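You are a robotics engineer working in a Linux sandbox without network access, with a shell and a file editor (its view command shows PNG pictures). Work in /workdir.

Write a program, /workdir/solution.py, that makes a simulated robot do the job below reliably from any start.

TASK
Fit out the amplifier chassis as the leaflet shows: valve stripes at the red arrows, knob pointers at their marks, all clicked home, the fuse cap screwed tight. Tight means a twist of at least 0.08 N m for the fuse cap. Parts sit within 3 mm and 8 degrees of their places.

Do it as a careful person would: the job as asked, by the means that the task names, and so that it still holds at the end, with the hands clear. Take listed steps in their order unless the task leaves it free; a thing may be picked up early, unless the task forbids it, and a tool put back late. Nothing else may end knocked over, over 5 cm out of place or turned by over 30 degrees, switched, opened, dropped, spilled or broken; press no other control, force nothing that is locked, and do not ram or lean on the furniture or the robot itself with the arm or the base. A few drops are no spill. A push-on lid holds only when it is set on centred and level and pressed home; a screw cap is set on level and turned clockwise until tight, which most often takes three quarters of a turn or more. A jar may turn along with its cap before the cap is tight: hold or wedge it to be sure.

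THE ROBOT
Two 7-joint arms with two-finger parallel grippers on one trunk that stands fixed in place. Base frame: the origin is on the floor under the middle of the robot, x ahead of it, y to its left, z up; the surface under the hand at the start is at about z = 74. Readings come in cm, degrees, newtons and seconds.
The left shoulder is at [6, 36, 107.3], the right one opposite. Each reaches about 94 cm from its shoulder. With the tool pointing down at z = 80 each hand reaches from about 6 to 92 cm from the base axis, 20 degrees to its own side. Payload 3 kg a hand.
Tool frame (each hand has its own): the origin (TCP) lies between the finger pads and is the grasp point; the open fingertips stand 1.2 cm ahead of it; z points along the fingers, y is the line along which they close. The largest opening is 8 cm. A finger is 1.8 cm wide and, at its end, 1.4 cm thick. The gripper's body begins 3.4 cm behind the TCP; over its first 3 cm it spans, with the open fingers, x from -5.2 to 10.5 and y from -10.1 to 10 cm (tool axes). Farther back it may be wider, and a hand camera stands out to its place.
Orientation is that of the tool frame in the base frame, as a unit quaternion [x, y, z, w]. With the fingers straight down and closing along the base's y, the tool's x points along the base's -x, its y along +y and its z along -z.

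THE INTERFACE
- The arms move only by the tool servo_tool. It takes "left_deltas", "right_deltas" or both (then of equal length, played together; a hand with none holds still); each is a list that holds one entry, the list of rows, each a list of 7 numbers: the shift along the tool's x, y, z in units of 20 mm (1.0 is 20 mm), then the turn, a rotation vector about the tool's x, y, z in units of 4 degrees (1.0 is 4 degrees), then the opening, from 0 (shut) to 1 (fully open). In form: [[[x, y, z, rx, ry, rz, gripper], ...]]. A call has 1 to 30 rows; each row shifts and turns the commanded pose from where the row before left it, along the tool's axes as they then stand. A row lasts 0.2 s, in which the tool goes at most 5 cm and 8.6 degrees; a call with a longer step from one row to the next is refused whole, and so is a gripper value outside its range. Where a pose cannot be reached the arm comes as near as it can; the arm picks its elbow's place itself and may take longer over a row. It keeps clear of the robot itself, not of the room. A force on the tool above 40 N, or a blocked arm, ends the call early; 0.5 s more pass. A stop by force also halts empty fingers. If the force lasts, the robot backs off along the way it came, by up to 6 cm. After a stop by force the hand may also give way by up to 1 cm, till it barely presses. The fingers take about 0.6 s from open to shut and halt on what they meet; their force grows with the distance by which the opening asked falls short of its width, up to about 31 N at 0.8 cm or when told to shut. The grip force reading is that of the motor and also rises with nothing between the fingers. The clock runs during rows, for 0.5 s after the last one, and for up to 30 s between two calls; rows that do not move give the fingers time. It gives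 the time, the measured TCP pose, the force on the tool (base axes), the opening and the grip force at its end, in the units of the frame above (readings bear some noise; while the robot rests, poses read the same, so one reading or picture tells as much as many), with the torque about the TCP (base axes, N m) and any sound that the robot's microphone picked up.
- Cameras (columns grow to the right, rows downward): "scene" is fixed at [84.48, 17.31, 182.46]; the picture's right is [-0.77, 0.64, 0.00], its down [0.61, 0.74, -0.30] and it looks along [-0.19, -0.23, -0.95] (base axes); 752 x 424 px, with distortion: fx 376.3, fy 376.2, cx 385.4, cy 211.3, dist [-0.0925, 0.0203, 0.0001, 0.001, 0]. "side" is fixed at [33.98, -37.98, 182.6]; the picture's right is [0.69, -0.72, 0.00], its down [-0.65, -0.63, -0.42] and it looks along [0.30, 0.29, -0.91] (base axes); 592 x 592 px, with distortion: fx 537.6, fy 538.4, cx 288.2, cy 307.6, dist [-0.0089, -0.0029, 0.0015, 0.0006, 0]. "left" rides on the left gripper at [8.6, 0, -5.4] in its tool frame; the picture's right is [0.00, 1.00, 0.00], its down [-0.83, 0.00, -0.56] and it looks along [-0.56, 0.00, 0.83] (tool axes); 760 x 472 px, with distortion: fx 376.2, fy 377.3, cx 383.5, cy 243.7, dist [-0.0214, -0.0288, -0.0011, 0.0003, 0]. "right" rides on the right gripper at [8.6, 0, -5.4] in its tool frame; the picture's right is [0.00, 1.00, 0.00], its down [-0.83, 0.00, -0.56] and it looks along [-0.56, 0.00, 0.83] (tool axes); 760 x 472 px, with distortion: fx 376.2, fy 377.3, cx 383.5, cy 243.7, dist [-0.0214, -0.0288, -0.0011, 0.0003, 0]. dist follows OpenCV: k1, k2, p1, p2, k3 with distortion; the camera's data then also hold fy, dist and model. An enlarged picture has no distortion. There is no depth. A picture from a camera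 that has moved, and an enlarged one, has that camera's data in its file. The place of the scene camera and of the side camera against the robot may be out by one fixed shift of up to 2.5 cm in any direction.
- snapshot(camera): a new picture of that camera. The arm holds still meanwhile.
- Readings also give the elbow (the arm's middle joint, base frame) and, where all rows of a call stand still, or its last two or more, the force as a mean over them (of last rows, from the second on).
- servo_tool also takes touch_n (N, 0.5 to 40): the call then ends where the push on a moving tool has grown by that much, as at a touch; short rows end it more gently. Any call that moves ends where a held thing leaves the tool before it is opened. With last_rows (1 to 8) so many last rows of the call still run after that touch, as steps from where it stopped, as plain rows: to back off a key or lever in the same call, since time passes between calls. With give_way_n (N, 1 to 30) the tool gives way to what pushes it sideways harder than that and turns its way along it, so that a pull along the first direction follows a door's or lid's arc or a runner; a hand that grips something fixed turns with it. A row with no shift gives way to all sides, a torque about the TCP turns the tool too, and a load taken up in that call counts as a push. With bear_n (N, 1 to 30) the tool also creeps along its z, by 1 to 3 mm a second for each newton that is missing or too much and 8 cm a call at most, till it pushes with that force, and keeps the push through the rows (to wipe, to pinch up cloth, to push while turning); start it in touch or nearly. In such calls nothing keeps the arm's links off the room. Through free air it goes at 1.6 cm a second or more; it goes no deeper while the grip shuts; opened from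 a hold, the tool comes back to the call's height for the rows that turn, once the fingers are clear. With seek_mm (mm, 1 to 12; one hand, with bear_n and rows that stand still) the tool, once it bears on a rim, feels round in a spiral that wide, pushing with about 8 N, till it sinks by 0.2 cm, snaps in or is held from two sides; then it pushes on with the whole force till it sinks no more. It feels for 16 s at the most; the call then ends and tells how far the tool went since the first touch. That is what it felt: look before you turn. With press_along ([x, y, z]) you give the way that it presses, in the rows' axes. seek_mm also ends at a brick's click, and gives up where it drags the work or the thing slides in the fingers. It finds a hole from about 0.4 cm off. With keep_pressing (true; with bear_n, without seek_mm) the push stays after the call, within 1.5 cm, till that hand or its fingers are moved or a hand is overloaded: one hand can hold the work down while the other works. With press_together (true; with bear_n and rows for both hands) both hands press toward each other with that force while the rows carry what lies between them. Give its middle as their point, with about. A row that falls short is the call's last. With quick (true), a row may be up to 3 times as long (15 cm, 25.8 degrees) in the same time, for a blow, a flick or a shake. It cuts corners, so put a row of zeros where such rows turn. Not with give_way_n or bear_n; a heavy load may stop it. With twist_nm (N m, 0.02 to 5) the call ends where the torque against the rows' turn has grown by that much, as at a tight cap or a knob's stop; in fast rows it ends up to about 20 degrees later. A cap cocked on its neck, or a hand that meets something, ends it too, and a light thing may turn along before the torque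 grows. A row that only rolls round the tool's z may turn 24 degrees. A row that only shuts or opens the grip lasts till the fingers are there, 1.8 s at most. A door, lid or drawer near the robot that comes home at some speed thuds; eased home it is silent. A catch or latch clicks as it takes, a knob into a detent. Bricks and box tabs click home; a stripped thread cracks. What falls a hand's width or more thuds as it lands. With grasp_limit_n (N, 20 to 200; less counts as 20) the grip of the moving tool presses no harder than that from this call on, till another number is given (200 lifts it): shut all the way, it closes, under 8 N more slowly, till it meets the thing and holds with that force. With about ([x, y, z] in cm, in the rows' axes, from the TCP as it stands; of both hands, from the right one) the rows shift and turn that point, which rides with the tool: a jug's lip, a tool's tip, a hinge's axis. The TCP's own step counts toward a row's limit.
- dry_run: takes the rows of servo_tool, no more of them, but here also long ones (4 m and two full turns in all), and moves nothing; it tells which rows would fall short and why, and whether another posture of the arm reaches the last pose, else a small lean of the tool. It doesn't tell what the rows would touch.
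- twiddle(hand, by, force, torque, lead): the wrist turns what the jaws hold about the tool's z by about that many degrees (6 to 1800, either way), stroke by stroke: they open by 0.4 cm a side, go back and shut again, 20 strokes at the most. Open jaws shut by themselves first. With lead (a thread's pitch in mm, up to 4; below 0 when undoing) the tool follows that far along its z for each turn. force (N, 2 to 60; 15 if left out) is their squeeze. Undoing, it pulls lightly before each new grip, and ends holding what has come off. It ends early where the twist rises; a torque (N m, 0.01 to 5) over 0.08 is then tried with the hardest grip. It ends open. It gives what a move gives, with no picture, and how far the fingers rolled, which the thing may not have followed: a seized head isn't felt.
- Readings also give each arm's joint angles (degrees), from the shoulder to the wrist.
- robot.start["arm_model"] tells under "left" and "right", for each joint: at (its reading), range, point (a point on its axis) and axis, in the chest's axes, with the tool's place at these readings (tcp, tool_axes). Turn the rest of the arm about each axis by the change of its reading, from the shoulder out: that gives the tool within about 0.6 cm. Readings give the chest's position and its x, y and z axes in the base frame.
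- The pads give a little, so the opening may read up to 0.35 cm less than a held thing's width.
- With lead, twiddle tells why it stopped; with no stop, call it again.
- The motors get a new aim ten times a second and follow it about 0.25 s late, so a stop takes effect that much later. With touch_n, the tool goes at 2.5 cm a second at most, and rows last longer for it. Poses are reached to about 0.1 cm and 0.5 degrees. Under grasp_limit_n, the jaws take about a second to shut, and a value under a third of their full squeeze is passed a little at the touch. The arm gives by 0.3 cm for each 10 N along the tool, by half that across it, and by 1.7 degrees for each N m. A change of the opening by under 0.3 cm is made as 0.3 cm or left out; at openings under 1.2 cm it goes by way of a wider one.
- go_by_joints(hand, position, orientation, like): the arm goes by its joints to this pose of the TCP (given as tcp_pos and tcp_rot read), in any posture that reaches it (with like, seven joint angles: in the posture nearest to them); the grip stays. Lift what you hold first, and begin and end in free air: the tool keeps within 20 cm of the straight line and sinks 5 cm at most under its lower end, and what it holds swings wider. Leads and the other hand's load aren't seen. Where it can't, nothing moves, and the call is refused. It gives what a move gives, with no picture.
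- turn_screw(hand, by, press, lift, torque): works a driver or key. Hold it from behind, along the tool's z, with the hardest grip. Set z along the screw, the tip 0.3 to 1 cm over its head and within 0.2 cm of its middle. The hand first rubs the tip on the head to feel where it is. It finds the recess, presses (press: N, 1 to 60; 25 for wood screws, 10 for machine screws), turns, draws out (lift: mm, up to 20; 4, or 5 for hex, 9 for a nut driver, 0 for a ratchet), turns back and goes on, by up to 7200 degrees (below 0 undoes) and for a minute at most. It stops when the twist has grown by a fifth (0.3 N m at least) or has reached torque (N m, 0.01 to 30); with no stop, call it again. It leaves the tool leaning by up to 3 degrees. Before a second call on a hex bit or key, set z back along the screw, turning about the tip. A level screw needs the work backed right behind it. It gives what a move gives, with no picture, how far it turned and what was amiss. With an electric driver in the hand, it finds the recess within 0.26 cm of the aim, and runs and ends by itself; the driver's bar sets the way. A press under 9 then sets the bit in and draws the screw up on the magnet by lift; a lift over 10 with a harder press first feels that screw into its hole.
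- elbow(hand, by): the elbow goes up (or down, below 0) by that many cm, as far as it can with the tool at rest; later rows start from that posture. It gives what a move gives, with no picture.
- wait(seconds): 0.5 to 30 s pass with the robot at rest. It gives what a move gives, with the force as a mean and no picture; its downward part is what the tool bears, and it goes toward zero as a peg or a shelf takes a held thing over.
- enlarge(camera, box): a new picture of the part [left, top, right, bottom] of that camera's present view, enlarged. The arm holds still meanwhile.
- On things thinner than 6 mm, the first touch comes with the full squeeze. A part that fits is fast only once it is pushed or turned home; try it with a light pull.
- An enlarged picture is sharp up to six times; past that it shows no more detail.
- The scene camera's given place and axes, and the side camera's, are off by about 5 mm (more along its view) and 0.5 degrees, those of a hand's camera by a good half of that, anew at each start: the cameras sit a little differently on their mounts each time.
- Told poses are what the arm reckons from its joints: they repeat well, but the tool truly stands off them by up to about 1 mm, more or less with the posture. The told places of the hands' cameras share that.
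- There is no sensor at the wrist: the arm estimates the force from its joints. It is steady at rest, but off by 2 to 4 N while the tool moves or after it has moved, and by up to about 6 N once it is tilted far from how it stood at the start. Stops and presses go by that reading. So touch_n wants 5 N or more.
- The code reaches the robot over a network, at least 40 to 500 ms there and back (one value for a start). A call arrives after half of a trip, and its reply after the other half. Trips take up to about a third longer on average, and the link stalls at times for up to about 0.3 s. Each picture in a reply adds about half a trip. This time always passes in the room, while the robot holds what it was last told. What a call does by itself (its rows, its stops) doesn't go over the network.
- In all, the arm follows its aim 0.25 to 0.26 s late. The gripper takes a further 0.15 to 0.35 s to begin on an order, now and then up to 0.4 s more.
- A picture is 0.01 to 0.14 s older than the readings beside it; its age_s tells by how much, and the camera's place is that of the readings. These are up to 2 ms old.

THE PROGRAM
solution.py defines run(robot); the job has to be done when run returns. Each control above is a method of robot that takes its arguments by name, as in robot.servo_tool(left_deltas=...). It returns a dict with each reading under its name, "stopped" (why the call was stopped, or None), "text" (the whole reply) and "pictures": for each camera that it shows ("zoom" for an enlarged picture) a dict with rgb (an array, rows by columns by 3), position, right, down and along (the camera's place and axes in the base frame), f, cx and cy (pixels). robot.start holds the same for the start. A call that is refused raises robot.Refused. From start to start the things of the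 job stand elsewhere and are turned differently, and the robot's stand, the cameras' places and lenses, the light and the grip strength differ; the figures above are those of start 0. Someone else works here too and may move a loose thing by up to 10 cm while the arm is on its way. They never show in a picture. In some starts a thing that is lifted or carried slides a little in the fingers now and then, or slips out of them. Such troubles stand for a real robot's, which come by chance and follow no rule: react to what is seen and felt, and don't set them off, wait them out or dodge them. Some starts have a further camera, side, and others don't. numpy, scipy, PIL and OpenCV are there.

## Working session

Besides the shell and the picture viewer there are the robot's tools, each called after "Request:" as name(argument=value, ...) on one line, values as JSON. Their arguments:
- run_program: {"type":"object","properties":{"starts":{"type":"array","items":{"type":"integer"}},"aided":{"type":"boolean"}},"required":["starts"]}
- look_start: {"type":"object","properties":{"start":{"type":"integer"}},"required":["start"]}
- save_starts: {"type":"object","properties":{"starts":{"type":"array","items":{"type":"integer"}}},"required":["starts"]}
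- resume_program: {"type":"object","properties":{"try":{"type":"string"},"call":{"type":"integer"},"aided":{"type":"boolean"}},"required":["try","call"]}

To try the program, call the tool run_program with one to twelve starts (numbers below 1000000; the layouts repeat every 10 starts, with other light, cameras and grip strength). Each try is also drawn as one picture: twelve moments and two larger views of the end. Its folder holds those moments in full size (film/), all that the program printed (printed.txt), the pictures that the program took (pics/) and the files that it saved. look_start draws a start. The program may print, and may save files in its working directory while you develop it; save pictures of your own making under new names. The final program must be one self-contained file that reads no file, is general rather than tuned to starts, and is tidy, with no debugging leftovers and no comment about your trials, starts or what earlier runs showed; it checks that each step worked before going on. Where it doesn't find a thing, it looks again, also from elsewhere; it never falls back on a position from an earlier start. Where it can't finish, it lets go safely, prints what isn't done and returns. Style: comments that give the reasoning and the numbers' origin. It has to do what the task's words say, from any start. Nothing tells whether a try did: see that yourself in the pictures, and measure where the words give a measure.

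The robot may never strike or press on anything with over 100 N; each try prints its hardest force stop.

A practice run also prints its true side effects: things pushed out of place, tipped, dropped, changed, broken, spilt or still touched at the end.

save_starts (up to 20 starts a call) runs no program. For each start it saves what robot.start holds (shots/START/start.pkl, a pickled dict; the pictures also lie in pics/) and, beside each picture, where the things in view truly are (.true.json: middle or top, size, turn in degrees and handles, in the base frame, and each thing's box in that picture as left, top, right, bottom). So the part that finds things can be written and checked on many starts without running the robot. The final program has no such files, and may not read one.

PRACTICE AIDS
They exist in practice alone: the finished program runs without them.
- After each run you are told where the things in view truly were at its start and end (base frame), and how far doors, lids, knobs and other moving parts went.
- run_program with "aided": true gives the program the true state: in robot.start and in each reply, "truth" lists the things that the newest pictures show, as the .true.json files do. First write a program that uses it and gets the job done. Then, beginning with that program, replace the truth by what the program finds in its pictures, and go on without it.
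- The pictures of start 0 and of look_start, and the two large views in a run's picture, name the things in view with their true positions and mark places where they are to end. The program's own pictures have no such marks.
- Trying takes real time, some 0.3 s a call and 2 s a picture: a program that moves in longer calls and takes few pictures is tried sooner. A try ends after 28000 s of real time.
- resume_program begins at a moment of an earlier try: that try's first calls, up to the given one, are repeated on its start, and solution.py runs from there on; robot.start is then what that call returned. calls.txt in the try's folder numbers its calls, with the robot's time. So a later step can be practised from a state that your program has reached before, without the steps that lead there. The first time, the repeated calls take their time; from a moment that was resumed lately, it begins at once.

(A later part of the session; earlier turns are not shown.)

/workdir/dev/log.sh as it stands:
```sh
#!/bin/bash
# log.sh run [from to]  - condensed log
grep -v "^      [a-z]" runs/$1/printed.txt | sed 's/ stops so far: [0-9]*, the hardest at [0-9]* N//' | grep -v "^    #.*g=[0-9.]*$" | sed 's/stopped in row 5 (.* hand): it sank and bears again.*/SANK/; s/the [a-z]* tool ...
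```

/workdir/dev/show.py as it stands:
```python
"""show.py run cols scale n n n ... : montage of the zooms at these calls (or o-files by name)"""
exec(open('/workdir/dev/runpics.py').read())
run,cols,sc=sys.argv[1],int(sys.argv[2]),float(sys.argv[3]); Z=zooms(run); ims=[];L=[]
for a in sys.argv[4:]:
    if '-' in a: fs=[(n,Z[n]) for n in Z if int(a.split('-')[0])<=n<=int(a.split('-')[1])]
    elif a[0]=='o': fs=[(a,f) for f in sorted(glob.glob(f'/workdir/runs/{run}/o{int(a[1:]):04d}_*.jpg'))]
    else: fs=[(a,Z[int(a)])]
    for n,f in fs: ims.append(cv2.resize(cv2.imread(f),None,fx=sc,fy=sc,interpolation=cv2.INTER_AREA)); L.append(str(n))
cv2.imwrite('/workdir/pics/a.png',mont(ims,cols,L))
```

View /workdir/pics/a.png

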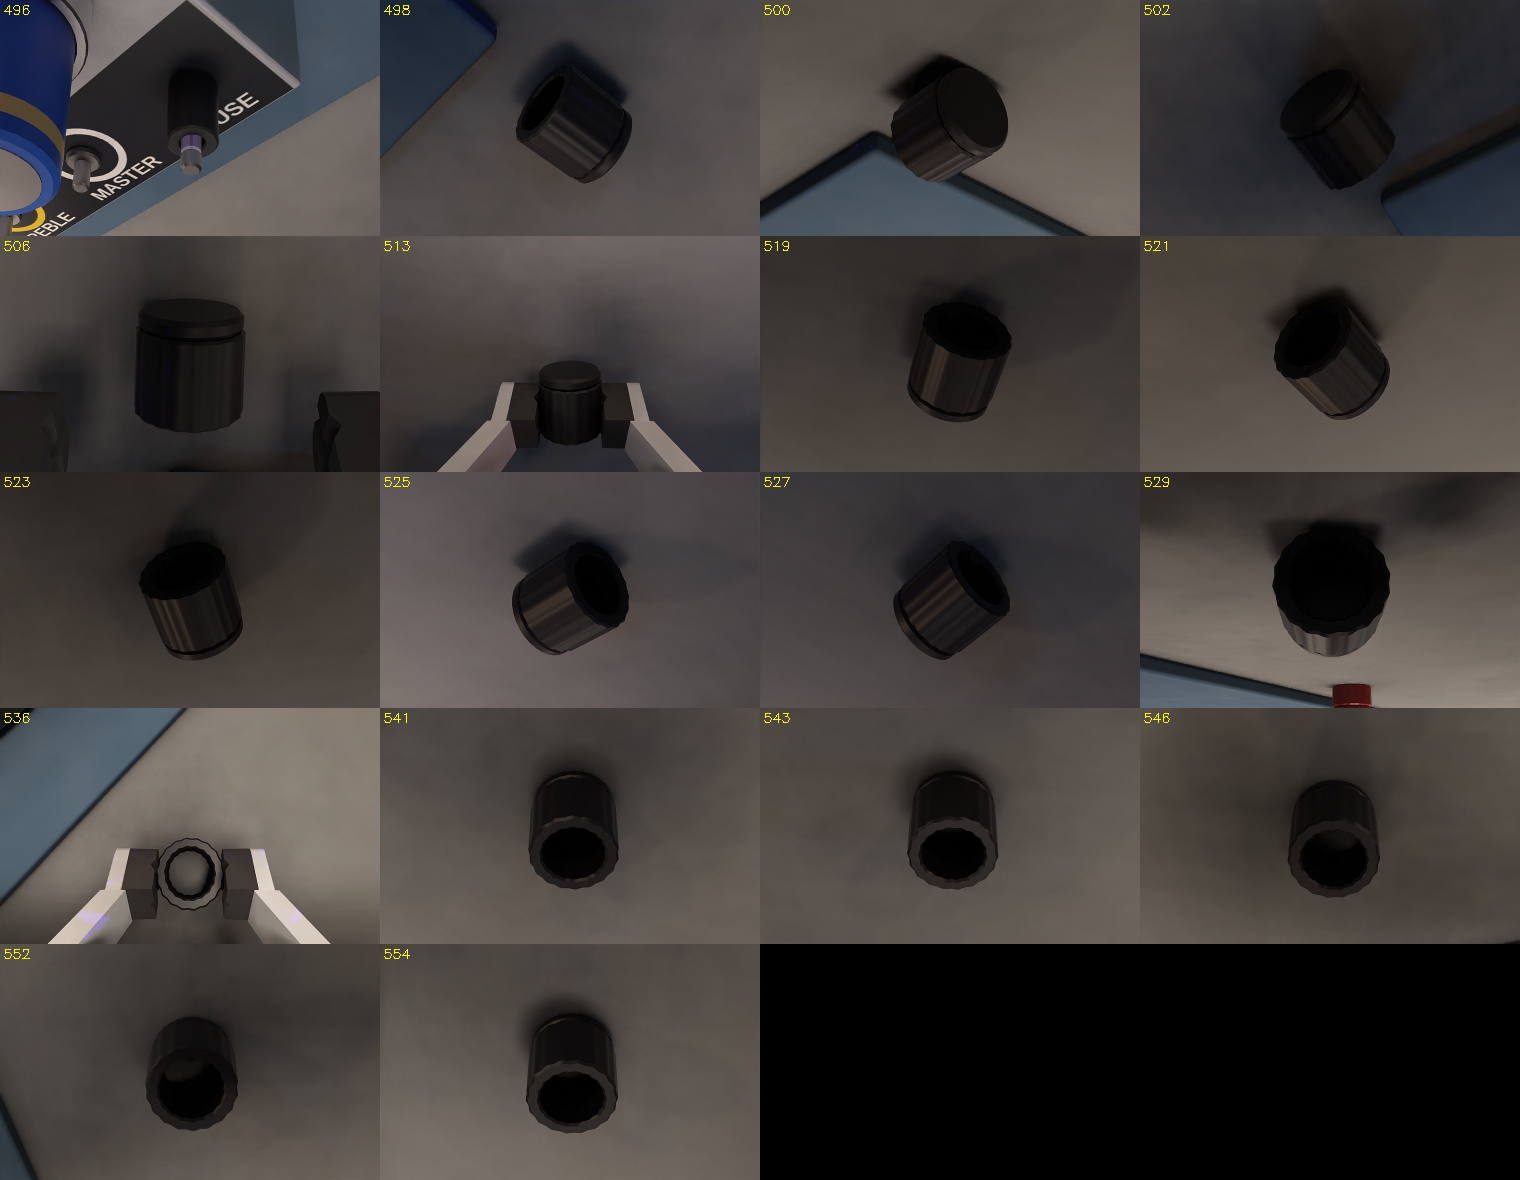

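```bash
cd /workdir && grep -n "=== " runs/030_start14/printed.txt | cut -c1-60 | tr '\n' ';'; echo; W=190 dev/log.sh 030_start14 | awk '/=== 11 fuse/{f=1} f' | grep -v "^ #.*TOUCH" | awk '/press #/{n++; if(n>6 && n%8) next} {print}' | head -110
```

```text
33:=== 0 output valve #84 t=178 real=142;46:=== 1 output valve #105 t=251 real=187;59:=== 2 rectifier valve #130 t=310 real=231;80:=== 3 small valve #174 t=425 real=305;93:=== 4 small valve #198 t=480 real=339;106:=== 5 small valve #219 t=528 real=379;119:=== 6 screening can #240 t=577 real=417;152:=== 7 screening can #290 t=748 real=566;228:=== 8 screening can #398 t=1089 real=802;265:=== 9 filter capacitor #457 t=1270 real=943;282:=== 10 filter capacitor #484 t=1325 real=984;307:=== 11 fuse #529 t=1435 real=1054;404:=== 12 fuse cap #674 t=1670 real=1206;553:=== 13 red knob #1041 t=2606 real=1706;584:=== 14 blue knob #1088 t=2686 real=1765;605:=== 15 green knob #1121 t=2752 real=1810;629:=== 16 yellow knob #1220 t=2976 real=1927;660:=== 17 white knob #1273 t=3090 real=1999;698:=== 12 fuse cap #1377 t=3348 real=2129;
=== 11 fuse #529 t=1435 real=1054
 study #529-533 fuse views 2 score 0.97 [ 75.77 -49.96 76.08] tilt 2.8/43 spin -0.6 moved [-0.06 -0.25 -0.13] | [75.9, -50.0, 76.4] tilt 0 yaw -90.0
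 move #533 right cost 5.8 lean 3/0 w 0.6 op 2.6 from [ 75.82 -49.92 77.48] to [ 68.61 -24.32 82.15] SEAT 
 hover #535 score 0.90 shift [0.12 0.07 0.01]
 gripped #538 o=0.54 hold [ 0.03 -0. 1.36]
 held #541 score 0.90 shift [ 0. 0.07 -0.29] spin -0.0 at [ 68.5 -24.27 84.43] | [68.5, -24.4, 84.4] tilt 3 yaw -101.0
 chassis #541 n 94 (([0.16, 0.16, 0.02]), 0.87)
 press #543 ok False above 2.39 off [0.07 0.05]
 press #546 ok False above 2.39 off [ 0.03 -0. ]
 press #549 ok False above 2.27 off [-0.02 -0.12]
 press #552 ok False above 2.38 off [ 0.03 -0.01]
 press #555 ok False above 2.42 off [-0.04 0.03]
 press #558 ok False above 2.39 off [ 0.04 -0. ]
 press #564 ok False above 0.98 off [ 0.05 -0.07]
 held #567 score 0.90 shift [0.01 0.03 0.01] spin 0.0 at [ 68.69 -24.2 84.16] | [68.7, -24.3, 84.2] tilt 3 yaw -102.0
 chassis #567 n 94 (([0.03, 0.04, 0.03]), 0.87)
 press #590 ok False above 0.97 off [0. 0.06]
 held #593 score 0.87 shift [ 0. -0.01 0.01] spin -0.0 at [ 68.74 -24.18 84.12] | [68.8, -24.3, 84.2] tilt 3 yaw -102.0
 chassis #593 n 94 (([0.01, 0.03, 0.02]), 0.87)
 press #616 ok False above 0.96 off [-0.03 0.04]
 held #619 score 0.85 shift [ 0. -0. 0.] spin -0.0 at [ 68.77 -24.15 84.13] | [68.8, -24.3, 84.2] tilt 3 yaw -103.0
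 chassis #619 n 94 (([-0. , 0. , 0.03]), 0.87)
 press #642 ok False above 2.38 off [0.02 0.01]
Trouble: the fuse didn't go into its seat.
 held #645 score 0.90 shift [-0.01 -0.01 -0.01] spin -0.0 at [ 65.75 -32.2 78.07] | [65.8, -32.3, 78.1] tilt 3 yaw -83.0
 study #648-652 fuse views 2 score 0.93 [ 65.72 -32.34 76.2 ] tilt 0.0/-51 spin 9.8 moved [-0.02 -0.1 -0.17] | [65.9, -32.3, 76.4] tilt 0 yaw -83.0
 move #652 right cost 4.6 lean 8/7 w 0.6 op 2.6 from [ 65.72 -32.34 77.6 ] to [ 68.73 -24.18 82.15] SEAT 
 hover #655 score 0.84 shift [ 0.16 -0. 0. ]
 gripped #658 o=0.52 hold [-0.23 0. 1.41]
 held #661 score 0.90 shift [-0.02 0.09 -0.03] spin 0.0 at [ 68.72 -24.08 84.11] | [68.7, -24.2, 84.3] tilt 0 yaw 7.0
 chassis #661 n 75 (([ 0.02, -0. , 0.02]), 0.85)
 study #672-674 fuse views 2 score 0.92 [ 68.82 -24.35 80.75] tilt 0.0/-84 spin 100.1 moved [ 0.02 -0. -0.76] off seat [ 0.08 -0.17 0. ] | [68.8, -24.5, 81.0] tilt 0 yaw 10.0
=== 12 fuse cap #674 t=1670 real=1206
 study #674-680 fuse cap views 3 score 0.55/0.46 [ 70.35 -57.87 74.95] tilt 90.1/-90 spin -0.4 moved [ 0.08 -0.41 -0.04] 
 move #680 right cost 20.9 lean 30/60 w 2.3 op 4.3 from [ 70.35 -58.49 75.38] to [ 67.6 -49.03 76.3 ] 
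 hover #683 score 0.51 shift [-0. 0.1 0.01]
 gripped #686 o=2.28 hold [-0.31 0. 0.83]
 held #690 score 0.28 shift [-1.3 -0.01 0.74] spin -0.0 at [ 67.54 -48.56 76.02] 
 study #693-703 fuse cap views 5 score 0.61/0.53 [ 67.46 -48.93 75.68] tilt 0.0/88 spin -179.6 moved [-0.09 -0.36 0.89] 
 move #703 right cost 4.4 lean 0/0 w 2.3 op 4.3 from [ 67.46 -48.93 76.95] to [ 68.74 -24.18 82.92] SEAT 
 hover #705 score 0.54 shift [-0.07 0.01 0. ]
 gripped #708 o=2.28 hold [-0.1 0. 1.22]
 held #711 score 0.52 shift [-0.01 0.01 -0.31] spin 0.0 at [ 68.68 -24.19 84.92] 
 chassis #711 n 62 (([ 0.03, -0.03, 0.01]), 0.86)
 press #725 ok False above 1.09 off [-0.01 -0.01]
 #736 t=1810 r p=[68.94, -24.54, 87.19] F=[2.9, 2.3, 2.5] o=0.0 g=20.7 stopped in row 6 (right hand): the held thing left the tool
Trouble: the fuse cap slipped out of the fingers.
found 18 #744 t=1827 real=1299 chassis [ 76.4 -10.71 79.1 ] tilt 0.2/-98 spin -0.2 holders 3
Trouble: the fuse cap isn't where it was.
found 18 #758 t=1865 real=1318 chassis [ 76.4 -10.71 79.1 ] tilt 0.2/-98 spin -0.2 holders 3
Trouble: the fuse cap isn't where it was.
found 18 #773 t=1909 real=1339 chassis [ 76.4 -10.71 79.1 ] tilt 0.2/-98 spin -0.2 holders 3
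Trouble: the fuse cap isn't where it was.
 unwind #781 right [-69.6, 38.0, 85.6, 107.1, -32.9, 68.0, -49.7]
found 17 #789 t=1950 real=1360 chassis [ 76.4 -10.71 79.1 ] tilt 0.2/-98 spin -0.2 holders 3
Trouble: no fuse cap is to be seen.
 unwind #848 left [-78.4, -17.5, 107.1, 113.4, 20.9, 61.6, -55.4]
found 18 #852 t=2081 real=1429 chassis [ 76.4 -10.71 79.1 ] tilt 0.2/-98 spin -0.2 holders 3
 study #852-858 fuse cap views 3 score 0.47/0.33 [59.45 26.26 74.89] tilt 23.8/178 spin 0.1 moved [ 0.12 -0.13 0.01] | [59.5, 26.2, 75.3] tilt 26 yaw 152.0
 move #858 left cost 19.3 lean 6/30 w 2.3 op 4.3 from [59.19 26.28 76.1 ] to [66.72 12.42 76.88] 
 hover #861 score 0.46 shift [-0. 0.03 -0. ]
 gripped #864 o=2.18 hold [-0.42 -0. 1.19]
 held #867 score 0.45 shift [-0. 0. -0.] spin 0.0 at [66.6 12.21 77.51] | [66.7, 12.3, 77.9] tilt 3 yaw -144.0
 study #870-876 fuse cap views 3 score 0.47/0.36 [66.76 12.39 75.31] tilt 6.4/-165 spin 59.8 moved [ 0.16 0.23 -0.07] | [66.7, 12.3, 75.7] tilt 0 yaw -145.0
 move #876 right cost 17.1 lean 6/0 w 2.3 op 4.3 from [66.62 12.36 76.57] to [ 71.6 -37.6 76.95] 
 hover #881 score 0.49 shift [-0.06 0.04 0. ]
 gripped #884 o=2.16 hold [-0.04 0. 1.27]
 held #888 score 0.30 shift [-0. 0. -0.] spin -0.0 at [ 71.65 -37.58 77.32] | [71.6, -37.8, 77.8] tilt 3 yaw -172.0
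 study #891-898 fuse cap views 3 score 0.52/0.38 [ 71.52 -37.78 75.21] tilt 6.3/154 spin 29.5 moved [-0.08 -0.16 -0.04] | [71.5, -37.8, 75.7] tilt 0 yaw -172.0
 move #898 right cost 13.4 lean 3/8 w 2.3 op 4.3 from [ 71.47 -37.78 76.08] to [ 71.61 -37.86 76.55] 
 hover #901 score 0.37 shift [-0.08 0.04 0. ]
 study #901-907 fuse cap views 3 score 0.50/0.34 [ 71.58 -37.79 75.28] tilt 12.5/137 spin 29.3 moved [ 0.06 -0.02 0.07] | [71.5, -37.8, 75.7] tilt 0 yaw -172.0
Trouble: the fuse cap has moved.
 study #907-913 fuse cap views 3 score 0.52/0.39 [ 71.52 -37.73 75.2 ] tilt 9.8/136 spin 29.1 moved [-0.06 0.06 -0.08] | [71.5, -37.8, 75.7] tilt 0 yaw -172.0
 move #913 right cost 15.2 lean 13/23 w 2.3 op 4.3 from [ 71.56 -37.76 76.06] to [ 71.7 -37.63 76.51] 
 hover #915 score 0.44 shift [ 0.13 -0.07 0.01]
 study #915-921 fuse cap views 3 score 0.52/0.38 [ 71.57 -37.74 75.24] tilt 13.2/136 spin 29.3 moved [ 0.05 -0.01 0.04] | [71.5, -37.8, 75.7] tilt 0 yaw -172.0
 gripped #925 o=2.2 hold [-0.15 -0. 0.97]
 held #928 score 0.32 shift [-0.01 -0.03 -0.01] spin -0.0 at [ 71.64 -37.8 77.51] | [71.7, -37.7, 78.1] tilt 10 yaw -71.0
 study #931-938 fuse cap views 3 score 0.53/0.37 [ 71.58 -37.92 75.17] tilt 12.0/140 spin 129.8 moved [ 0.01 -0.09 -0.13] | [71.5, -37.9, 75.7] tilt 0 yaw -71.0
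 move #938 right cost 15.5 lean 18/30 w 2.3 op 4.3 from [ 71.57 -37.92 76.4 ] to [ 71.69 -37.57 76.88] 
 hover #940 score 0.45 shift [ 0.1 -0.03 0.01]
 study #940-946 fuse cap views 3 score 0.51/0.36 [ 71.62 -37.87 75.25] tilt 14.3/141 spin 129.7 moved [0.05 0.05 0.08] | [71.5, -37.9, 75.7] tilt 0 yaw -71.0
 gripped #950 o=2.16 hold [-0.3 -0. 1.17]
 held #953 score 0.40 shift [-0.01 0.02 -0.01] spin -0.0 at [ 71.65 -37.68 77.43] | [71.7, -37.7, 78.0] tilt 12 yaw 38.0
 study #956-963 fuse cap views 3 score 0.52/0.38 [ 71.61 -37.92 75.24] tilt 7.5/166 spin -119.8 moved [-0.03 -0.24 -0.1 ] | [71.6, -37.9, 75.7] tilt 0 yaw 39.0
 move #963 right cost 14.9 lean 8/8 w 2.3 op 4.3 from [ 71.49 -37.83 76.5 ] to [ 71.64 -37.75 76.95] 
 hover #965 score 0.45 shift [0.06 0.13 0. ]
 gripped #968 o=2.18 hold [-0.11 0. 1.32]
 held #971 score 0.27 shift [-0. 0. -0.] spin 0.0 at [ 71.55 -37.79 77.52] | [71.5, -37.9, 78.0] tilt 4 yaw 40.0
 study #975-981 fuse cap views 3 score 0.55/0.43 [ 71.49 -38.05 75.28] tilt 8.7/-175 spin -119.2 moved [-0.16 -0.24 -0. ] | [71.5, -37.9, 75.7] tilt 0 yaw 40.0
 move #981 right cost 15.0 lean 11/15 w 2.3 op 4.3 from [ 71.38 -37.97 76.54] to [ 71.68 -37.7 76.93] 
 hover #983 score 0.40 shift [0.02 0.12 0. ]
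 study #983-990 fuse cap views 3 score 0.53/0.39 [ 71.5 -37.96 75.14] tilt 10.9/127 spin -120.7 moved [ 0.01 0.09 -0.14] | [71.5, -37.9, 75.7] tilt 0 yaw 40.0
Trouble: the fuse cap has moved.
 study #990-996 fuse cap views 3 score 0.50/0.38 [ 71.57 -37.89 75.24] tilt 12.5/136 spin -120.5 moved [0.07 0.07 0.1 ] | [71.5, -37.9, 75.7] tilt 0 yaw 40.0
 move #996 right cost 15.7 lean 18/30 w 2.3 op 4.3 from [ 71.57 -37.87 76.47] to [ 67.6 -34.65 76.88] 
 hover #998 score 0.43 shift [ 0.06 -0.06 0. ]
 study #998-1004 fuse cap views 3 score 0.52/0.40 [ 71.51 -37.89 75.21] tilt 10.8/143 spin -120.2 moved [-0.05 -0. -0.03] | [71.5, -37.9, 75.7] tilt 0 yaw 40.0
 gripped #1009 o=2.16 hold [-0.43 0. 1.08]
 held #1012 score 0.43 shift [-0.01 0.03 -0.01] spin -0.0 at [ 67.67 -34.43 77.46] | [67.7, -34.5, 78.0] tilt 12 yaw -11.0
 study #1015-1021 fuse cap views 3 score 0.53/0.37 [ 67.73 -34.28 75.21] tilt 8.7/143 spin -169.7 moved [-0.03 0.17 -0.21] | [67.7, -34.3, 75.7] tilt 0 yaw -11.0
 move #1021 right cost 15.1 lean 15/23 w 2.3 op 4.3 from [ 67.67 -34.33 76.46] to [ 67.6 -34.59 76.91] 
 hover #1024 score 0.44 shift [ 0.1 -0.09 0. ]
 study #1024-1030 fuse cap views 3 score 0.50/0.38 [ 67.71 -34.26 75.26] tilt 8.3/165 spin -169.5 moved [-0.01 0.02 0.05] | [67.7, -34.3, 75.7] tilt 0 yaw -11.0
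 gripped #1035 o=2.18 hold [-0.31 -0. 1.35]
 held #1038 score 0.45 shift [ 0.11 0.01 -0.28] spin 0.0 at [ 67.65 -34.38 77.83] | [67.6, -34.4, 78.0] tilt 8 yaw -41.0
SEAT FAILED 12
=== 13 red knob #1041 t=2606 real=1706
 study #1041-1045 red knob views 2 score 0.95/0.64 [ 60.95 -44.69 75.5 ] tilt 0.0/-112 spin -127.1 marked True moved [ 0.12 -0.13 -0. ] | [61.0, -44.8, 75.7] tilt 0 yaw 143.0
```

```bash
cd /workdir && W=230 dev/log.sh 030_start14 703 790 | head -40; python3 dev/show.py 030_start14 4 0.5 674-760
```

```text
 move #703 right cost 4.4 lean 0/0 w 2.3 op 4.3 from [ 67.46 -48.93 76.95] to [ 68.74 -24.18 82.92] SEAT 
 hover #705 score 0.54 shift [-0.07 0.01 0. ]
 gripped #708 o=2.28 hold [-0.1 0. 1.22]
 held #711 score 0.52 shift [-0.01 0.01 -0.31] spin 0.0 at [ 68.68 -24.19 84.92] 
 chassis #711 n 62 (([ 0.03, -0.03, 0.01]), 0.86)
 #713 t=1767 r {'touch_n': 7.0} p=[68.69, -24.26, 83.65] F=[1.1, 0.1, 3.3] o=2.28 g=40.9 TOUCH
 press #713 ok False above 1.08 off [ 0.01 -0.01]
 #716 t=1773 r {'touch_n': 7.0} p=[68.7, -24.28, 83.67] F=[1.8, 0.6, 3.6] o=2.28 g=40.9 TOUCH
 press #716 ok False above 1.10 off [ 0.07 -0.07]
 #719 t=1778 r {'touch_n': 7.0} p=[68.68, -24.29, 83.64] F=[-0.1, -0.5, 2.3] o=2.28 g=41.0 TOUCH
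 press #719 ok False above 1.07 off [-0.01 0.05]
 #722 t=1784 r {'touch_n': 7.0} p=[68.75, -24.23, 83.64] F=[2.3, 0.5, 3.6] o=2.28 g=41.4 TOUCH
 press #722 ok False above 1.07 off [ 0.01 -0.06]
 #725 t=1790 r {'touch_n': 7.0} p=[68.55, -24.29, 83.66] F=[2.7, 1.2, 2.4] o=2.28 g=41.0 TOUCH
 press #725 ok False above 1.09 off [-0.01 -0.01]
 #728 t=1795 r {'touch_n': 7.0} p=[68.76, -24.44, 83.16] F=[0.9, -1.5, 2.8] o=2.26 g=40.9 TOUCH
 press #728 ok False above 0.59 off [-0.03 -0.11]
 #731 t=1801 r {'touch_n': 7.0} p=[68.68, -24.13, 83.67] F=[2.1, 0.1, 3.2] o=2.26 g=40.3 TOUCH
 press #731 ok False above 1.10 off [ 0.04 -0.02]
 #734 t=1807 r {'touch_n': 7.0} p=[68.69, -24.46, 83.21] F=[4.6, -0.3, 3.0] o=2.24 g=41.0 TOUCH
 press #734 ok False above 0.64 off [ 0.08 -0.06]
 #736 t=1810 r p=[68.94, -24.54, 87.19] F=[2.9, 2.3, 2.5] o=0.0 g=20.7 stopped in row 6 (right hand): the held thing left the tool
Trouble: the fuse cap slipped out of the fingers.
found 18 #744 t=1827 real=1299 chassis [ 76.4 -10.71 79.1 ] tilt 0.2/-98 spin -0.2 holders 3
Trouble: the fuse cap isn't where it was.
found 18 #758 t=1865 real=1318 chassis [ 76.4 -10.71 79.1 ] tilt 0.2/-98 spin -0.2 holders 3
Trouble: the fuse cap isn't where it was.
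found 18 #773 t=1909 real=1339 chassis [ 76.4 -10.71 79.1 ] tilt 0.2/-98 spin -0.2 holders 3
Trouble: the fuse cap isn't where it was.
 unwind #781 right [-69.6, 38.0, 85.6, 107.1, -32.9, 68.0, -49.7]
found 17 #789 t=1950 real=1360 chassis [ 76.4 -10.71 79.1 ] tilt 0.2/-98 spin -0.2 holders 3
Trouble: no fuse cap is to be seen.
```

View /workdir/pics/a.png

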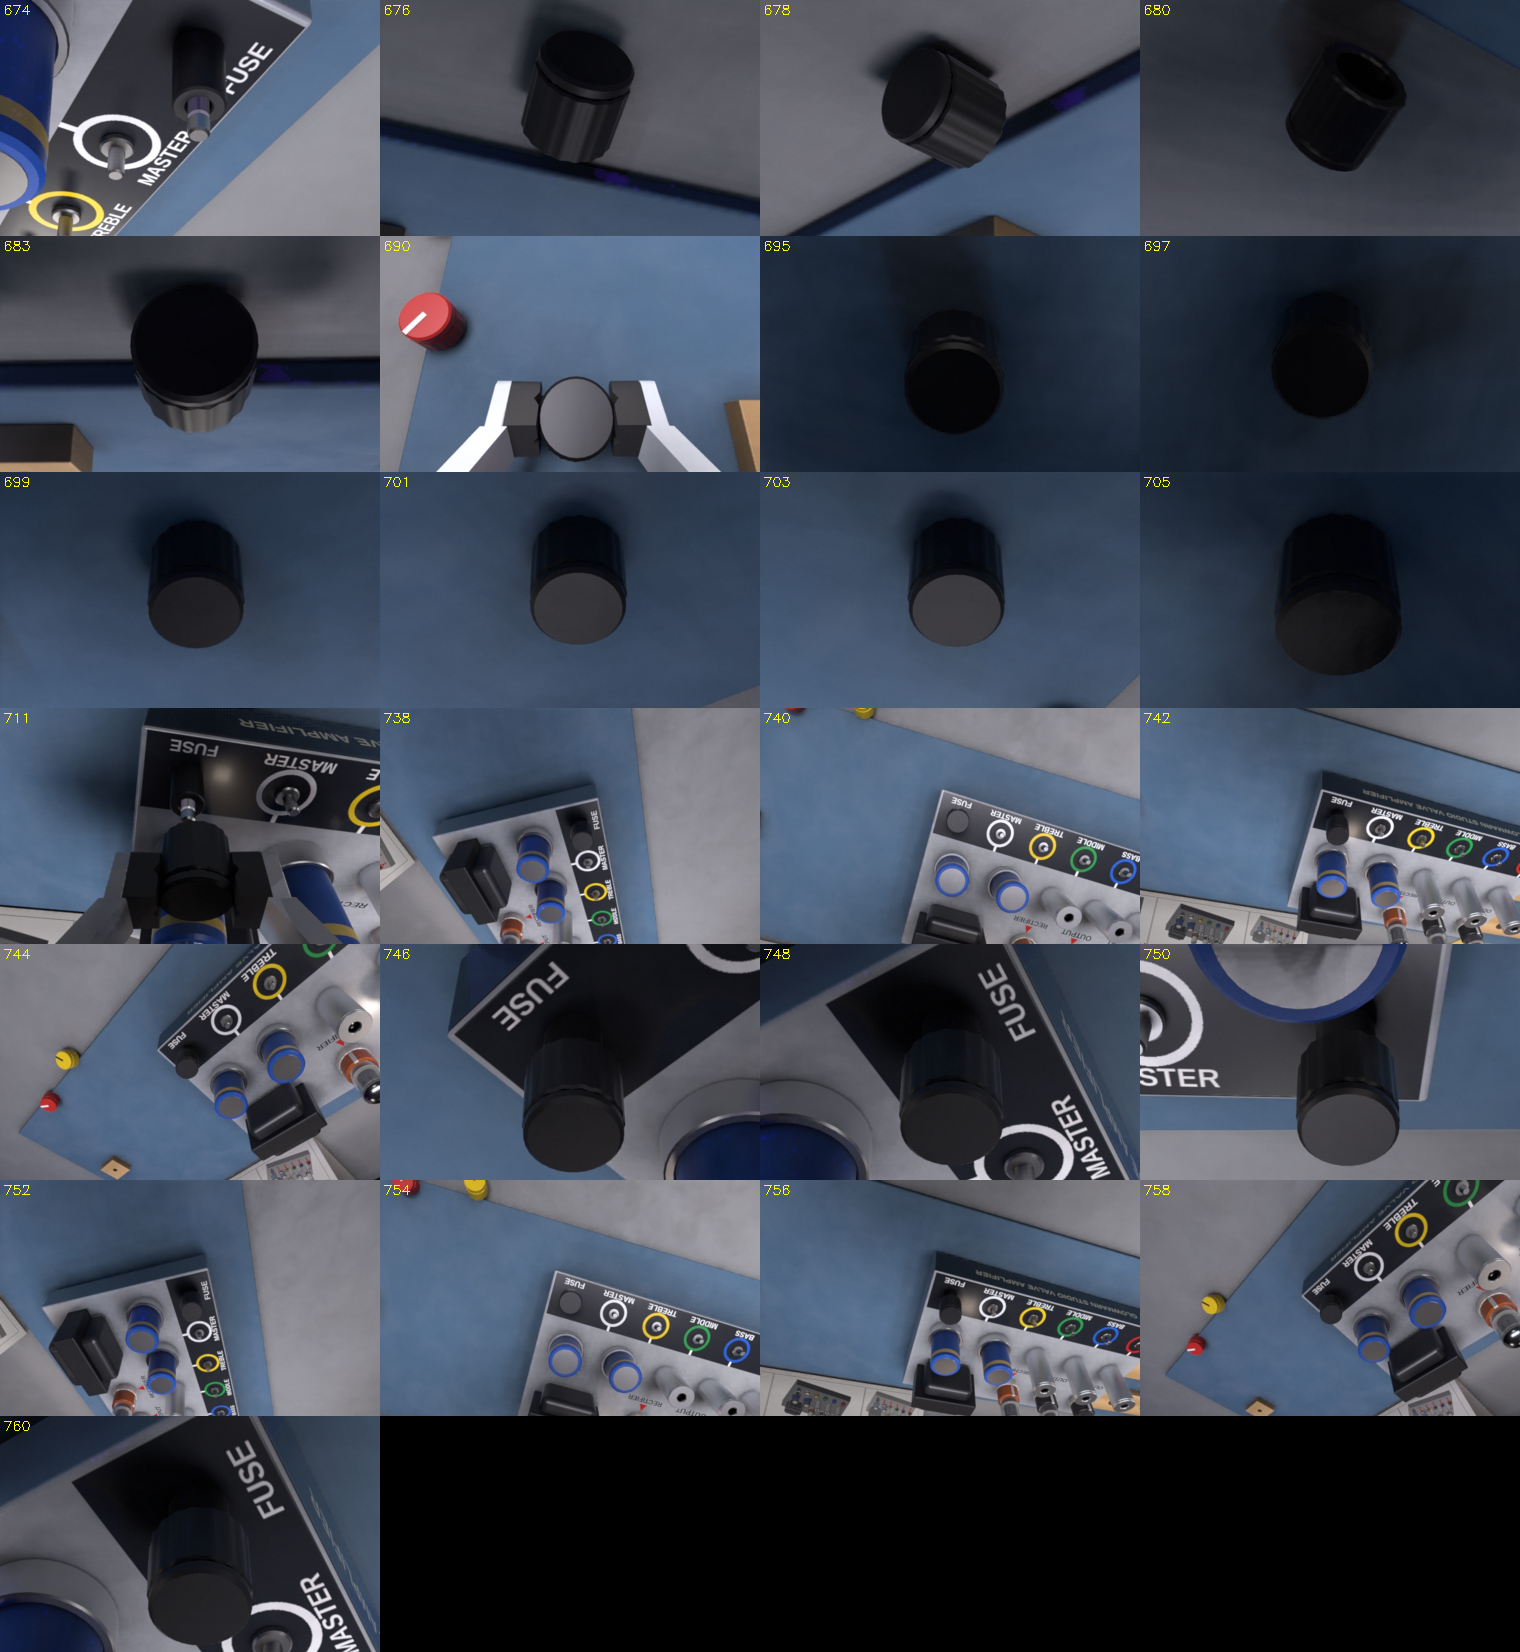

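```bash
cd /workdir && sed -n 1,32p runs/030_start14/printed.txt | cut -c1-170 | grep -v "chassis #"; grep -A6 "^found 18 #852" runs/030_start14/printed.txt | cut -c1-170; W=170 dev/log.sh 030_start14 1121 1440 | grep -v "^ #" | grep -v "press #" | grep -v "study.*off seat" | head -60
```

```text
  locate #0 from [68.   0.  79.3] tilt 0.0/0 spin 0.0
  outline #3 score 0.81 [ 76.84 -10.93  79.26] tilt 0.2/-93 spin 0.1
  located #21 [ 76.43 -10.95  79.1 ] tilt 0.2/-98 spin -0.2 | truth amplifier chassis [76.5, -11.0, 80.1] tilt 0 yaw -90.0
  unwind #80 left [-79.1, -17.1, 108.2, 113.3, 20.2, 61.5, -54.6]
    #82 t=172 l {'hand': 'left', 'position': [37.980000000000004, 48.01, 107.31], 'orientation': [0.0, 1.0, 0.0, 0.0], 'like': [21.6, -2.7, 6.1, 119.4, 0.3, 63.3, 27.6]} 
found 18 #84 t=178 real=142 chassis [ 76.43 -10.95  79.1 ] tilt 0.2/-98 spin -0.2 holders 3
      rectifier valve [84.9  26.04 78.7 ] tilt 0.0/142 spin -0.1 | truth rectifier valve [85.0, 26.0, 78.9] tilt 0 yaw -55.0
      output valve [84.87 12.05 79.5 ] tilt 0.0/139 spin -0.1 | truth output valve [85.0, 12.0, 79.7] tilt 0 yaw -110.0
      output valve [84.88 19.04 79.5 ] tilt 0.0/164 spin -0.1 | truth output valve [85.0, 19.0, 79.7] tilt 0 yaw -65.0
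      small valve [75.86 19.04 77.93] tilt 0.0/47 spin -0.0 | truth small valve [76.0, 19.0, 78.1] tilt 0 yaw -90.0
      small valve [75.87 26.03 77.93] tilt 0.0/93 spin -0.0 | truth small valve [76.0, 26.0, 78.1] tilt 0 yaw -90.0
      small valve [75.86 12.11 77.93] tilt 0.0/-71 spin -0.0 | truth small valve [76.0, 12.0, 78.1] tilt 0 yaw -90.0
      fuse [ 75.83 -49.72  76.21] tilt 0.0/87 spin -0.5 | truth glass fuse [76.0, -50.0, 76.4] tilt 0 yaw -90.0
      filter capacitor [ 76.24 -41.84  77.5 ] tilt 0.0/-71 spin -0.0 | truth filter capacitor [76.5, -42.0, 77.7] tilt 0 yaw -90.0
      screening can [ 86.27 -47.78  77.85] tilt 0.0/-152 spin -0.0 | truth screening can [86.5, -48.0, 78.0] tilt 0 yaw -90.0
      screening can [ 82.54 -37.    75.95] tilt 90.1/-99 spin -9.3 | truth screening can [82.8, -37.3, 76.2] tilt 90 yaw -9.0
      filter capacitor [ 73.31 -35.65  76.36] tilt 90.4/-33 spin 57.1 | truth filter capacitor [73.7, -35.6, 76.6] tilt 90 yaw 57.0
      screening can [ 87.43 -36.38  75.98] tilt 90.5/-145 spin -55.7 | truth screening can [87.6, -36.7, 76.2] tilt 90 yaw -55.0
      white knob [65.38 20.42 75.5 ] tilt 0.0/-175 spin -0.0 
      green knob [59.45 26.34 75.07] tilt 24.5/-176 spin 3.0 | truth green pointer knob [59.5, 26.2, 75.3] tilt 27 yaw 151.0
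      yellow knob [ 59.2  -37.26  75.04] tilt 27.3/-169 spin -0.8 
      blue knob [52.93 13.78 74.7 ] tilt 0.0/119 spin -0.0 | truth blue pointer knob [53.0, 13.7, 74.9] tilt 0 yaw 166.0
      red knob [ 60.85 -44.61  75.5 ] tilt 0.0/55 spin 0.1 | truth red pointer knob [61.1, -44.8, 75.7] tilt 0 yaw 143.0
      fuse cap [ 70.27 -57.45  74.99] tilt 90.1/91 spin 0.7 
found 18 #852 t=2081 real=1429 chassis [ 76.4  -10.71  79.1 ] tilt 0.2/-98 spin -0.2 holders 3
      white knob [65.34 20.42 75.5 ] tilt 0.0/-163 spin -0.0 
      blue knob [52.93 13.77 74.7 ] tilt 0.0/110 spin -0.0 | truth blue pointer knob [53.0, 13.7, 74.9] tilt 0 yaw 166.0
      green knob [59.37 26.32 75.07] tilt 24.1/-178 spin 3.0 | truth green pointer knob [59.5, 26.2, 75.3] tilt 26 yaw 152.0
      red knob [ 60.83 -44.56  75.5 ] tilt 0.0/111 spin 0.1 | truth red pointer knob [61.0, -44.8, 75.7] tilt 0 yaw 143.0
      yellow knob [ 59.   -37.32  74.7 ] tilt 0.0/131 spin 0.6 
      fuse cap [59.33 26.39 74.88] tilt 0.0/-172 spin -0.8 | truth green pointer knob [59.5, 26.2, 75.3] tilt 26 yaw 152.0
=== 15 green knob #1121 t=2752 real=1810
Trouble: the green knob isn't where it was.
found 17 #1138 t=2798 real=1831 chassis [ 76.18 -10.73 79.1 ] tilt 0.2/-98 spin -0.2 holders 3
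Trouble: no green knob is to be seen.
found 18 #1199 t=2916 real=1897 chassis [ 76.18 -10.73 79.1 ] tilt 0.2/-98 spin -0.2 holders 3
 study #1199-1203 green knob views 2 score 0.95/0.60 [ 67.55 -34.26 75.5 ] tilt 0.0/-128 spin 49.2 marked True moved [ 0.11 -0.33 0.18] | [67.7, -34.2, 75.7] tilt 0 yaw -
 move #1203 right cost 7.7 lean 8/8 w 2.3 op 3.1 from [ 67.55 -34.26 76.1 ] to [68.89 -8.31 81.01] SEAT 
 hover #1205 score 0.94 shift [0.04 0.16 0.01]
 gripped #1208 o=2.2 hold [ 0.09 -0. 0.65]
 held #1211 score 0.86 shift [-0.01 -0. -0.01] spin -0.0 at [68.84 -8.35 82.91] | [68.9, -8.4, 83.1] tilt 1 yaw -90.0
 chassis #1211 n 105 (([-0.13, -0.1 , 0.02]), 0.73)
=== 16 yellow knob #1220 t=2976 real=1927
 study #1220-1224 yellow knob views 2 score 0.97/0.66 [ 59.31 -37.44 74.99] tilt 22.8/176 spin -151.1 marked True moved [ 0.35 -0.18 0.29] 
 move #1224 right cost 22.0 lean 15/30 w 2.3 op 4.3 from [ 59.28 -37.68 76.14] to [ 67.71 -43.69 76.56] 
 hover #1227 score 0.90 shift [0.13 0.04 0.01]
 gripped #1230 o=2.14 hold [-0.07 -0. 1.14]
 held #1233 score 0.96 shift [ 0.15 0. -0.26] spin -4.8 at [ 67.87 -43.19 77.52] 
 study #1236-1240 yellow knob views 2 score 0.97/0.66 [ 67.77 -43.2 75.5 ] tilt 0.0/153 spin 138.7 marked True moved [-0.06 0.04 -0.18] 
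 move #1240 right cost 5.8 lean 7/8 w 2.3 op 3.1 from [ 67.82 -43.24 76.2 ] to [ 68.73 -13.67 81.08] SEAT 
 hover #1242 score 0.93 shift [ 0.08 -0.03 0.01]
 gripped #1245 o=2.2 hold [0.01 0. 0.68]
 held #1249 score 0.93 shift [ 0.03 0.05 -0.31] spin -0.6 at [ 68.72 -13.71 82.95] 
 chassis #1249 n 70 (([-0.36, -0.06, 0.01]), 0.77)
=== 17 white knob #1273 t=3090 real=1999
 study #1273-1279 white knob views 2 score 0.94/0.66 [65.41 20.41 75.5 ] tilt 0.0/79 spin -95.9 marked True moved [ 0.07 -0.01 0. ] 
 move #1279 left cost 11.9 lean 15/15 w 2.3 op 3.1 from [65.41 20.41 76.1 ] to [ 68.56 -19. 80.97] SEAT 
 hover #1281 score 0.82 shift [0.02 0.03 0. ]
 gripped #1284 o=2.16 hold [ 0.19 -0. 0.68]
 held #1287 score 0.58 shift [0.01 0. 0.02] spin 0.4 at [ 68.69 -19.01 82.68] 
 chassis #1287 n 72 (([-0.06, 0.07, -0. ]), 0.8)
 unwind #1321 left [163.7, -80.5, -91.2, 62.2, -77.1, 77.9, -13.6]
=== 12 fuse cap #1377 t=3348 real=2129
Trouble: the fuse cap isn't where it was.
found 18 #1392 t=3387 real=2147 chassis [ 75.85 -10.77 79.1 ] tilt 0.2/-98 spin -0.2 holders 3
Trouble: the fuse cap isn't where it was.
found 18 #1407 t=3425 real=2166 chassis [ 75.85 -10.77 79.1 ] tilt 0.2/-98 spin -0.2 holders 3
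 study #1407-1415 fuse cap views 3 score 0.56/0.37 [ 68.35 -18.96 80.17] tilt 0.0/124 spin -0.5 moved [ 0.09 -0.23 0.44] 
 move #1415 right cost 9.6 lean 0/0 w 2.3 op 4.3 from [ 68.35 -18.96 80.95] to [ 68.21 -24.26 82.42] SEAT 
 hover #1418 score 0.59 shift [0.09 0.11 0.01]
Trouble: the fuse cap or something next to it is in the fingers' way.
found 18 #1428 t=3480 real=2194 chassis [ 75.85 -10.77 79.1 ] tilt 0.2/-98 spin -0.2 holders 3
 study #1428-1434 fuse cap views 3 score 0.60/0.40 [ 68.31 -18.95 80.17] tilt 0.0/-149 spin -0.0 moved [ 0.14 -0.11 -0. ] 
 move #1434 right cost 16.6 lean 0/0 w 2.3 op 4.3 from [ 68.31 -18.95 81.45] to [ 68.21 -24.26 82.92] SEAT 
 hover #1436 score 0.59 shift [0.13 0.1 0.01]
 gripped #1439 o=2.14 hold [0.02 0. 1.33]
```

```bash
cd /workdir && for r in runs/021_start1[02678] runs/030_start1[359]; do echo $r; awk '/=== 1[12] /{f=1} /=== 13/{f=0} f' $r/printed.txt | grep -E "held|press #|study|===" | cut -c1-130; done
```

```text
runs/021_start10
=== 11 fuse #632 t=1593 real=1210
  study #632-636 fuse views 2 score 0.91 [ 65.97 -40.03  76.42] tilt 0.0/-147 spin 2.3 marked False moved [0.02 0.02 0.  ]  | trut
  held #644 score 0.86 shift [-0.02  0.01 -0.02] spin -0.0 at [ 58.67 -14.72  84.34] | truth glass fuse [58.7, -14.7, 84.3] tilt 1
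  press #646 ok True above -0.03 off [0.05 0.01]
  study #649-651 fuse views 2 score 0.91 [ 58.8  -14.85  81.04] tilt 0.0/81 spin 3.5 marked False moved [-0.03 -0.04  0.02] off se
=== 12 fuse cap #651 t=1635 real=1230
  study #651-662 fuse cap views 5 score 0.57/0.51 [ 63.14 -49.44  75.11] tilt 0.0/-103 spin 3.0 marked False moved [-0.  0.  0.]  
  study #664-675 fuse cap views 5 score 0.59/0.52 [ 63.15 -49.41  75.12] tilt 0.0/-66 spin 15.2 marked False moved [0.01 0.02 0.  
  held #682 score 0.48 shift [-0.01 -0.   -0.02] spin -0.0 at [ 58.62 -14.73  85.22] 
  press #684 ok True above 0.31 off [ 0.05 -0.01]
runs/021_start12
=== 11 fuse #526 t=1455 real=1000
  study #526-530 fuse views 2 score 0.93 [ 71.03 -40.04  76.45] tilt 0.0/-142 spin -3.3 marked False moved [ 0.03 -0.03  0.  ]  | 
  held #538 score 0.89 shift [-0.02 -0.06 -0.02] spin 0.0 at [ 64.01 -14.63  84.6 ] | truth glass fuse [64.0, -14.6, 84.5] tilt 0 
  press #540 ok True above 0.44 off [-0.09 -0.04]
  study #543-545 fuse views 2 score 0.89 [ 63.93 -14.58  81.1 ] tilt 0.0/-89 spin -22.6 marked False moved [ 0.04 -0.01 -0.44] off
=== 12 fuse cap #545 t=1501 real=1024
  study #545-549 fuse cap views 2 score 0.70/0.61 [ 65.24 -50.43  75.15] tilt 0.0/166 spin -0.1 marked False moved [-0.01 -0.05  0
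  study #551-555 fuse cap views 2 score 0.70/0.60 [ 65.22 -50.41  75.15] tilt 0.0/-172 spin -0.1 marked False moved [-0.02  0.03 -
  held #562 score 0.40 shift [-0.01 -0.01 -0.02] spin 0.0 at [ 63.81 -14.55  85.17] 
  press #564 ok True above 0.32 off [-0.02  0.04]
runs/021_start16
=== 11 fuse #657 t=1817 real=1182
  study #657-661 fuse views 2 score 0.83 [ 71.01 -50.06  76.41] tilt 0.0/-131 spin -3.7 marked False moved [0.04 0.01 0.  ]  | tru
  held #669 score 0.88 shift [-0.01 -0.07 -0.01] spin -0.0 at [ 63.82 -24.58  84.44] | truth glass fuse [63.8, -24.6, 84.4] tilt 0
  press #671 ok True above 0.44 off [ 0.06 -0.02]
  study #674-676 fuse views 2 score 0.89 [ 63.92 -24.57  81.05] tilt 0.0/-138 spin -7.6 marked False moved [-0.04 -0.01 -0.44] off
=== 12 fuse cap #676 t=1860 real=1199
  study #676-682 fuse cap views 3 score 0.60/0.50 [ 61.61 -58.08  75.18] tilt 89.8/-80 spin 9.8 marked False moved [ 0.1  -0.02 -0
  held #692 score 0.51 shift [-0.02  0.02 -0.03] spin 0.0 at [ 61.57 -48.77  77.57] 
  study #695-706 fuse cap views 5 score 0.63/0.57 [ 61.55 -48.83  75.9 ] tilt 0.0/161 spin 173.8 marked False moved [-0.02 -0.05 -
  held #715 score 0.52 shift [ 0.01 -0.02 -0.29] spin -0.0 at [ 63.92 -24.57  85.27] 
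  press #717 ok True above 0.48 off [0.02 0.04]
runs/021_start17
=== 11 fuse #438 t=1117 real=860
  study #438-442 fuse views 2 score 0.96 [ 71.   -50.15  76.54] tilt 0.0/178 spin 180.0 marked False moved [ 0.03 -0.06  0.  ]  | 
  held #450 score 0.94 shift [-0.01 -0.04 -0.01] spin -0.0 at [ 63.86 -24.59  84.64] | truth glass fuse [63.8, -24.5, 84.5] tilt 0
  press #452 ok True above 0.45 off [ 0.02 -0.03]
  study #455-457 fuse views 2 score 0.93 [ 63.91 -24.62  81.18] tilt 0.0/-104 spin -170.0 marked False moved [-0.04  0.02 -0.43] o
=== 12 fuse cap #457 t=1158 real=886
  study #457-461 fuse cap views 2 score 0.75/0.62 [ 47.61 -46.56  75.25] tilt 0.0/82 spin 7.1 marked False moved [-0.02  0.01  0. 
  held #469 score 0.76 shift [-0.01 -0.02 -0.02] spin 0.0 at [49.91  0.03 77.26] 
  study #472-482 fuse cap views 5 score 0.75/0.66 [49.97  0.06 75.25] tilt 0.0/7 spin 18.2 marked False moved [ 0.01  0.02 -0.05] 
  held #491 score 0.51 shift [ 0.   -0.02 -0.01] spin -0.0 at [ 63.98 -24.59  85.31] 
  press #493 ok True above 0.28 off [-0.01  0.04]
runs/021_start18
=== 11 fuse #534 t=1418 real=1072
  study #534-538 fuse views 2 score 0.96 [ 70.94 -44.96  76.38] tilt 0.0/-120 spin 179.9 marked False moved [ 0.01 -0.01  0.  ]  |
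  held #546 score 0.87 shift [-0.    0.09  0.  ] spin 0.0 at [ 63.79 -19.33  84.37] | truth glass fuse [63.8, -19.4, 84.4] tilt 1 
  press #548 ok True above -0.02 off [-0. -0.]
  study #551-553 fuse views 2 score 0.93 [ 63.88 -19.42  80.98] tilt 0.0/-126 spin 102.1 marked False moved [ 0.   -0.02  0.03] of
=== 12 fuse cap #553 t=1462 real=1092
  study #553-559 fuse cap views 3 score 0.66/0.54 [ 64.46 -48.89  75.88] tilt 0.0/63 spin 3.4 marked False moved [ 0.03  0.07 -0. 
  held #568 score 0.46 shift [-0.01  0.05 -0.01] spin -0.0 at [ 63.96 -19.34  85.11] 
  press #570 ok True above 0.27 off [-0.01 -0.05]
runs/030_start13
=== 11 fuse #620 t=1607 real=1237
  study #620-624 fuse views 2 score 0.96 [ 76.05 -40.04  76.52] tilt 0.0/146 spin 0.0 marked False moved [-0.03 -0.07  0.  ]  | tr
  held #632 score 0.92 shift [-0.02  0.02 -0.03] spin 0.0 at [ 69.   -14.48  84.37] | truth glass fuse [68.9, -14.5, 84.3] tilt 0 
  press #634 ok True above 0.33 off [ 0.01 -0.03]
  study #637-639 fuse views 2 score 0.93 [ 69.04 -14.54  81.15] tilt 0.0/41 spin -0.1 marked False moved [-0.03  0.   -0.33] off s
=== 12 fuse cap #639 t=1651 real=1263
  study #639-643 fuse cap views 2 score 0.76/0.61 [ 62.54 -43.74  76.16] tilt 4.6/85 spin 0.0 marked False moved [-0.06 -0.07  0.1
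  held #651 score 0.60 shift [-0.02 -0.04 -0.03] spin -0.0 at [ 69.08 -14.48  85.17] 
  press #653 ok False above 1.00 off [-0.03 -0.04]
  press #656 ok False above 1.01 off [0.02 0.06]
  press #659 ok False above 0.98 off [ 0.06 -0.05]
  press #662 ok False above 0.99 off [0.07 0.09]
  press #665 ok True above 0.43 off [-0.02 -0.03]
runs/030_start15
=== 11 fuse #535 t=1367 real=891
  study #535-539 fuse views 2 score 0.97 [ 70.99 -30.11  76.4 ] tilt 0.0/-98 spin 179.9 marked False moved [ 0.05 -0.04  0.  ]  | 
  held #547 score 0.90 shift [-0.01 -0.02 -0.01] spin -0.0 at [63.83 -4.66 84.5 ] | truth glass fuse [63.8, -4.6, 84.5] tilt 1 yaw
  press #549 ok True above -0.03 off [0.02 0.06]
  study #552-554 fuse views 2 score 0.97 [63.92 -4.56 81.03] tilt 0.0/-129 spin 90.1 marked False moved [ 0.03 -0.04  0.02] off se
=== 12 fuse cap #554 t=1410 real=914
  study #554-558 fuse cap views 2 score 0.73/0.63 [ 63.75 -32.28  75.9 ] tilt 0.0/27 spin -0.0 marked False moved [ 0.11 -0.05  0.
  held #566 score 0.57 shift [-0.01 -0.04 -0.02] spin 0.0 at [63.89 -4.61 85.04] 
  press #568 ok True above 0.28 off [0.01 0.03]
runs/030_start19
=== 11 fuse #667 t=1714 real=1081
  study #667-671 fuse views 2 score 0.91 [ 71.14 -50.08  76.44] tilt 0.0/162 spin -0.1 marked False moved [0.14 0.07 0.  ]  | trut
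  held #679 score 0.67 shift [-0.01 -0.04 -0.01] spin -0.0 at [ 64.06 -24.64  84.4 ] | truth glass fuse [64.1, -24.6, 84.4] tilt 0
  press #681 ok False above 2.19 off [ 0.11 -0.02]
  press #684 ok True above 0.39 off [-0.02 -0.  ]
  study #687-689 fuse views 2 score 0.88 [ 64.08 -24.69  81.02] tilt 0.0/115 spin 0.5 marked False moved [ 0.14 -0.05 -0.4 ] off s
=== 12 fuse cap #689 t=1762 real=1106
  study #689-695 fuse cap views 3 score 0.55/0.45 [ 62.03 -53.37  75.92] tilt 0.0/-110 spin -0.0 marked False moved [ 0.04 -0.05 -
  study #697-703 fuse cap views 3 score 0.62/0.54 [ 62.14 -53.23  75.92] tilt 0.0/122 spin -0.0 marked False moved [0.11 0.15 0.  
  held #710 score 0.43 shift [-0.01 -0.02 -0.01] spin 0.0 at [ 64.02 -24.66  85.  ] 
  press #712 ok False above 0.75 off [ 0.02 -0.1 ]
  press #715 ok True above 0.25 off [0.03 0.08]
```

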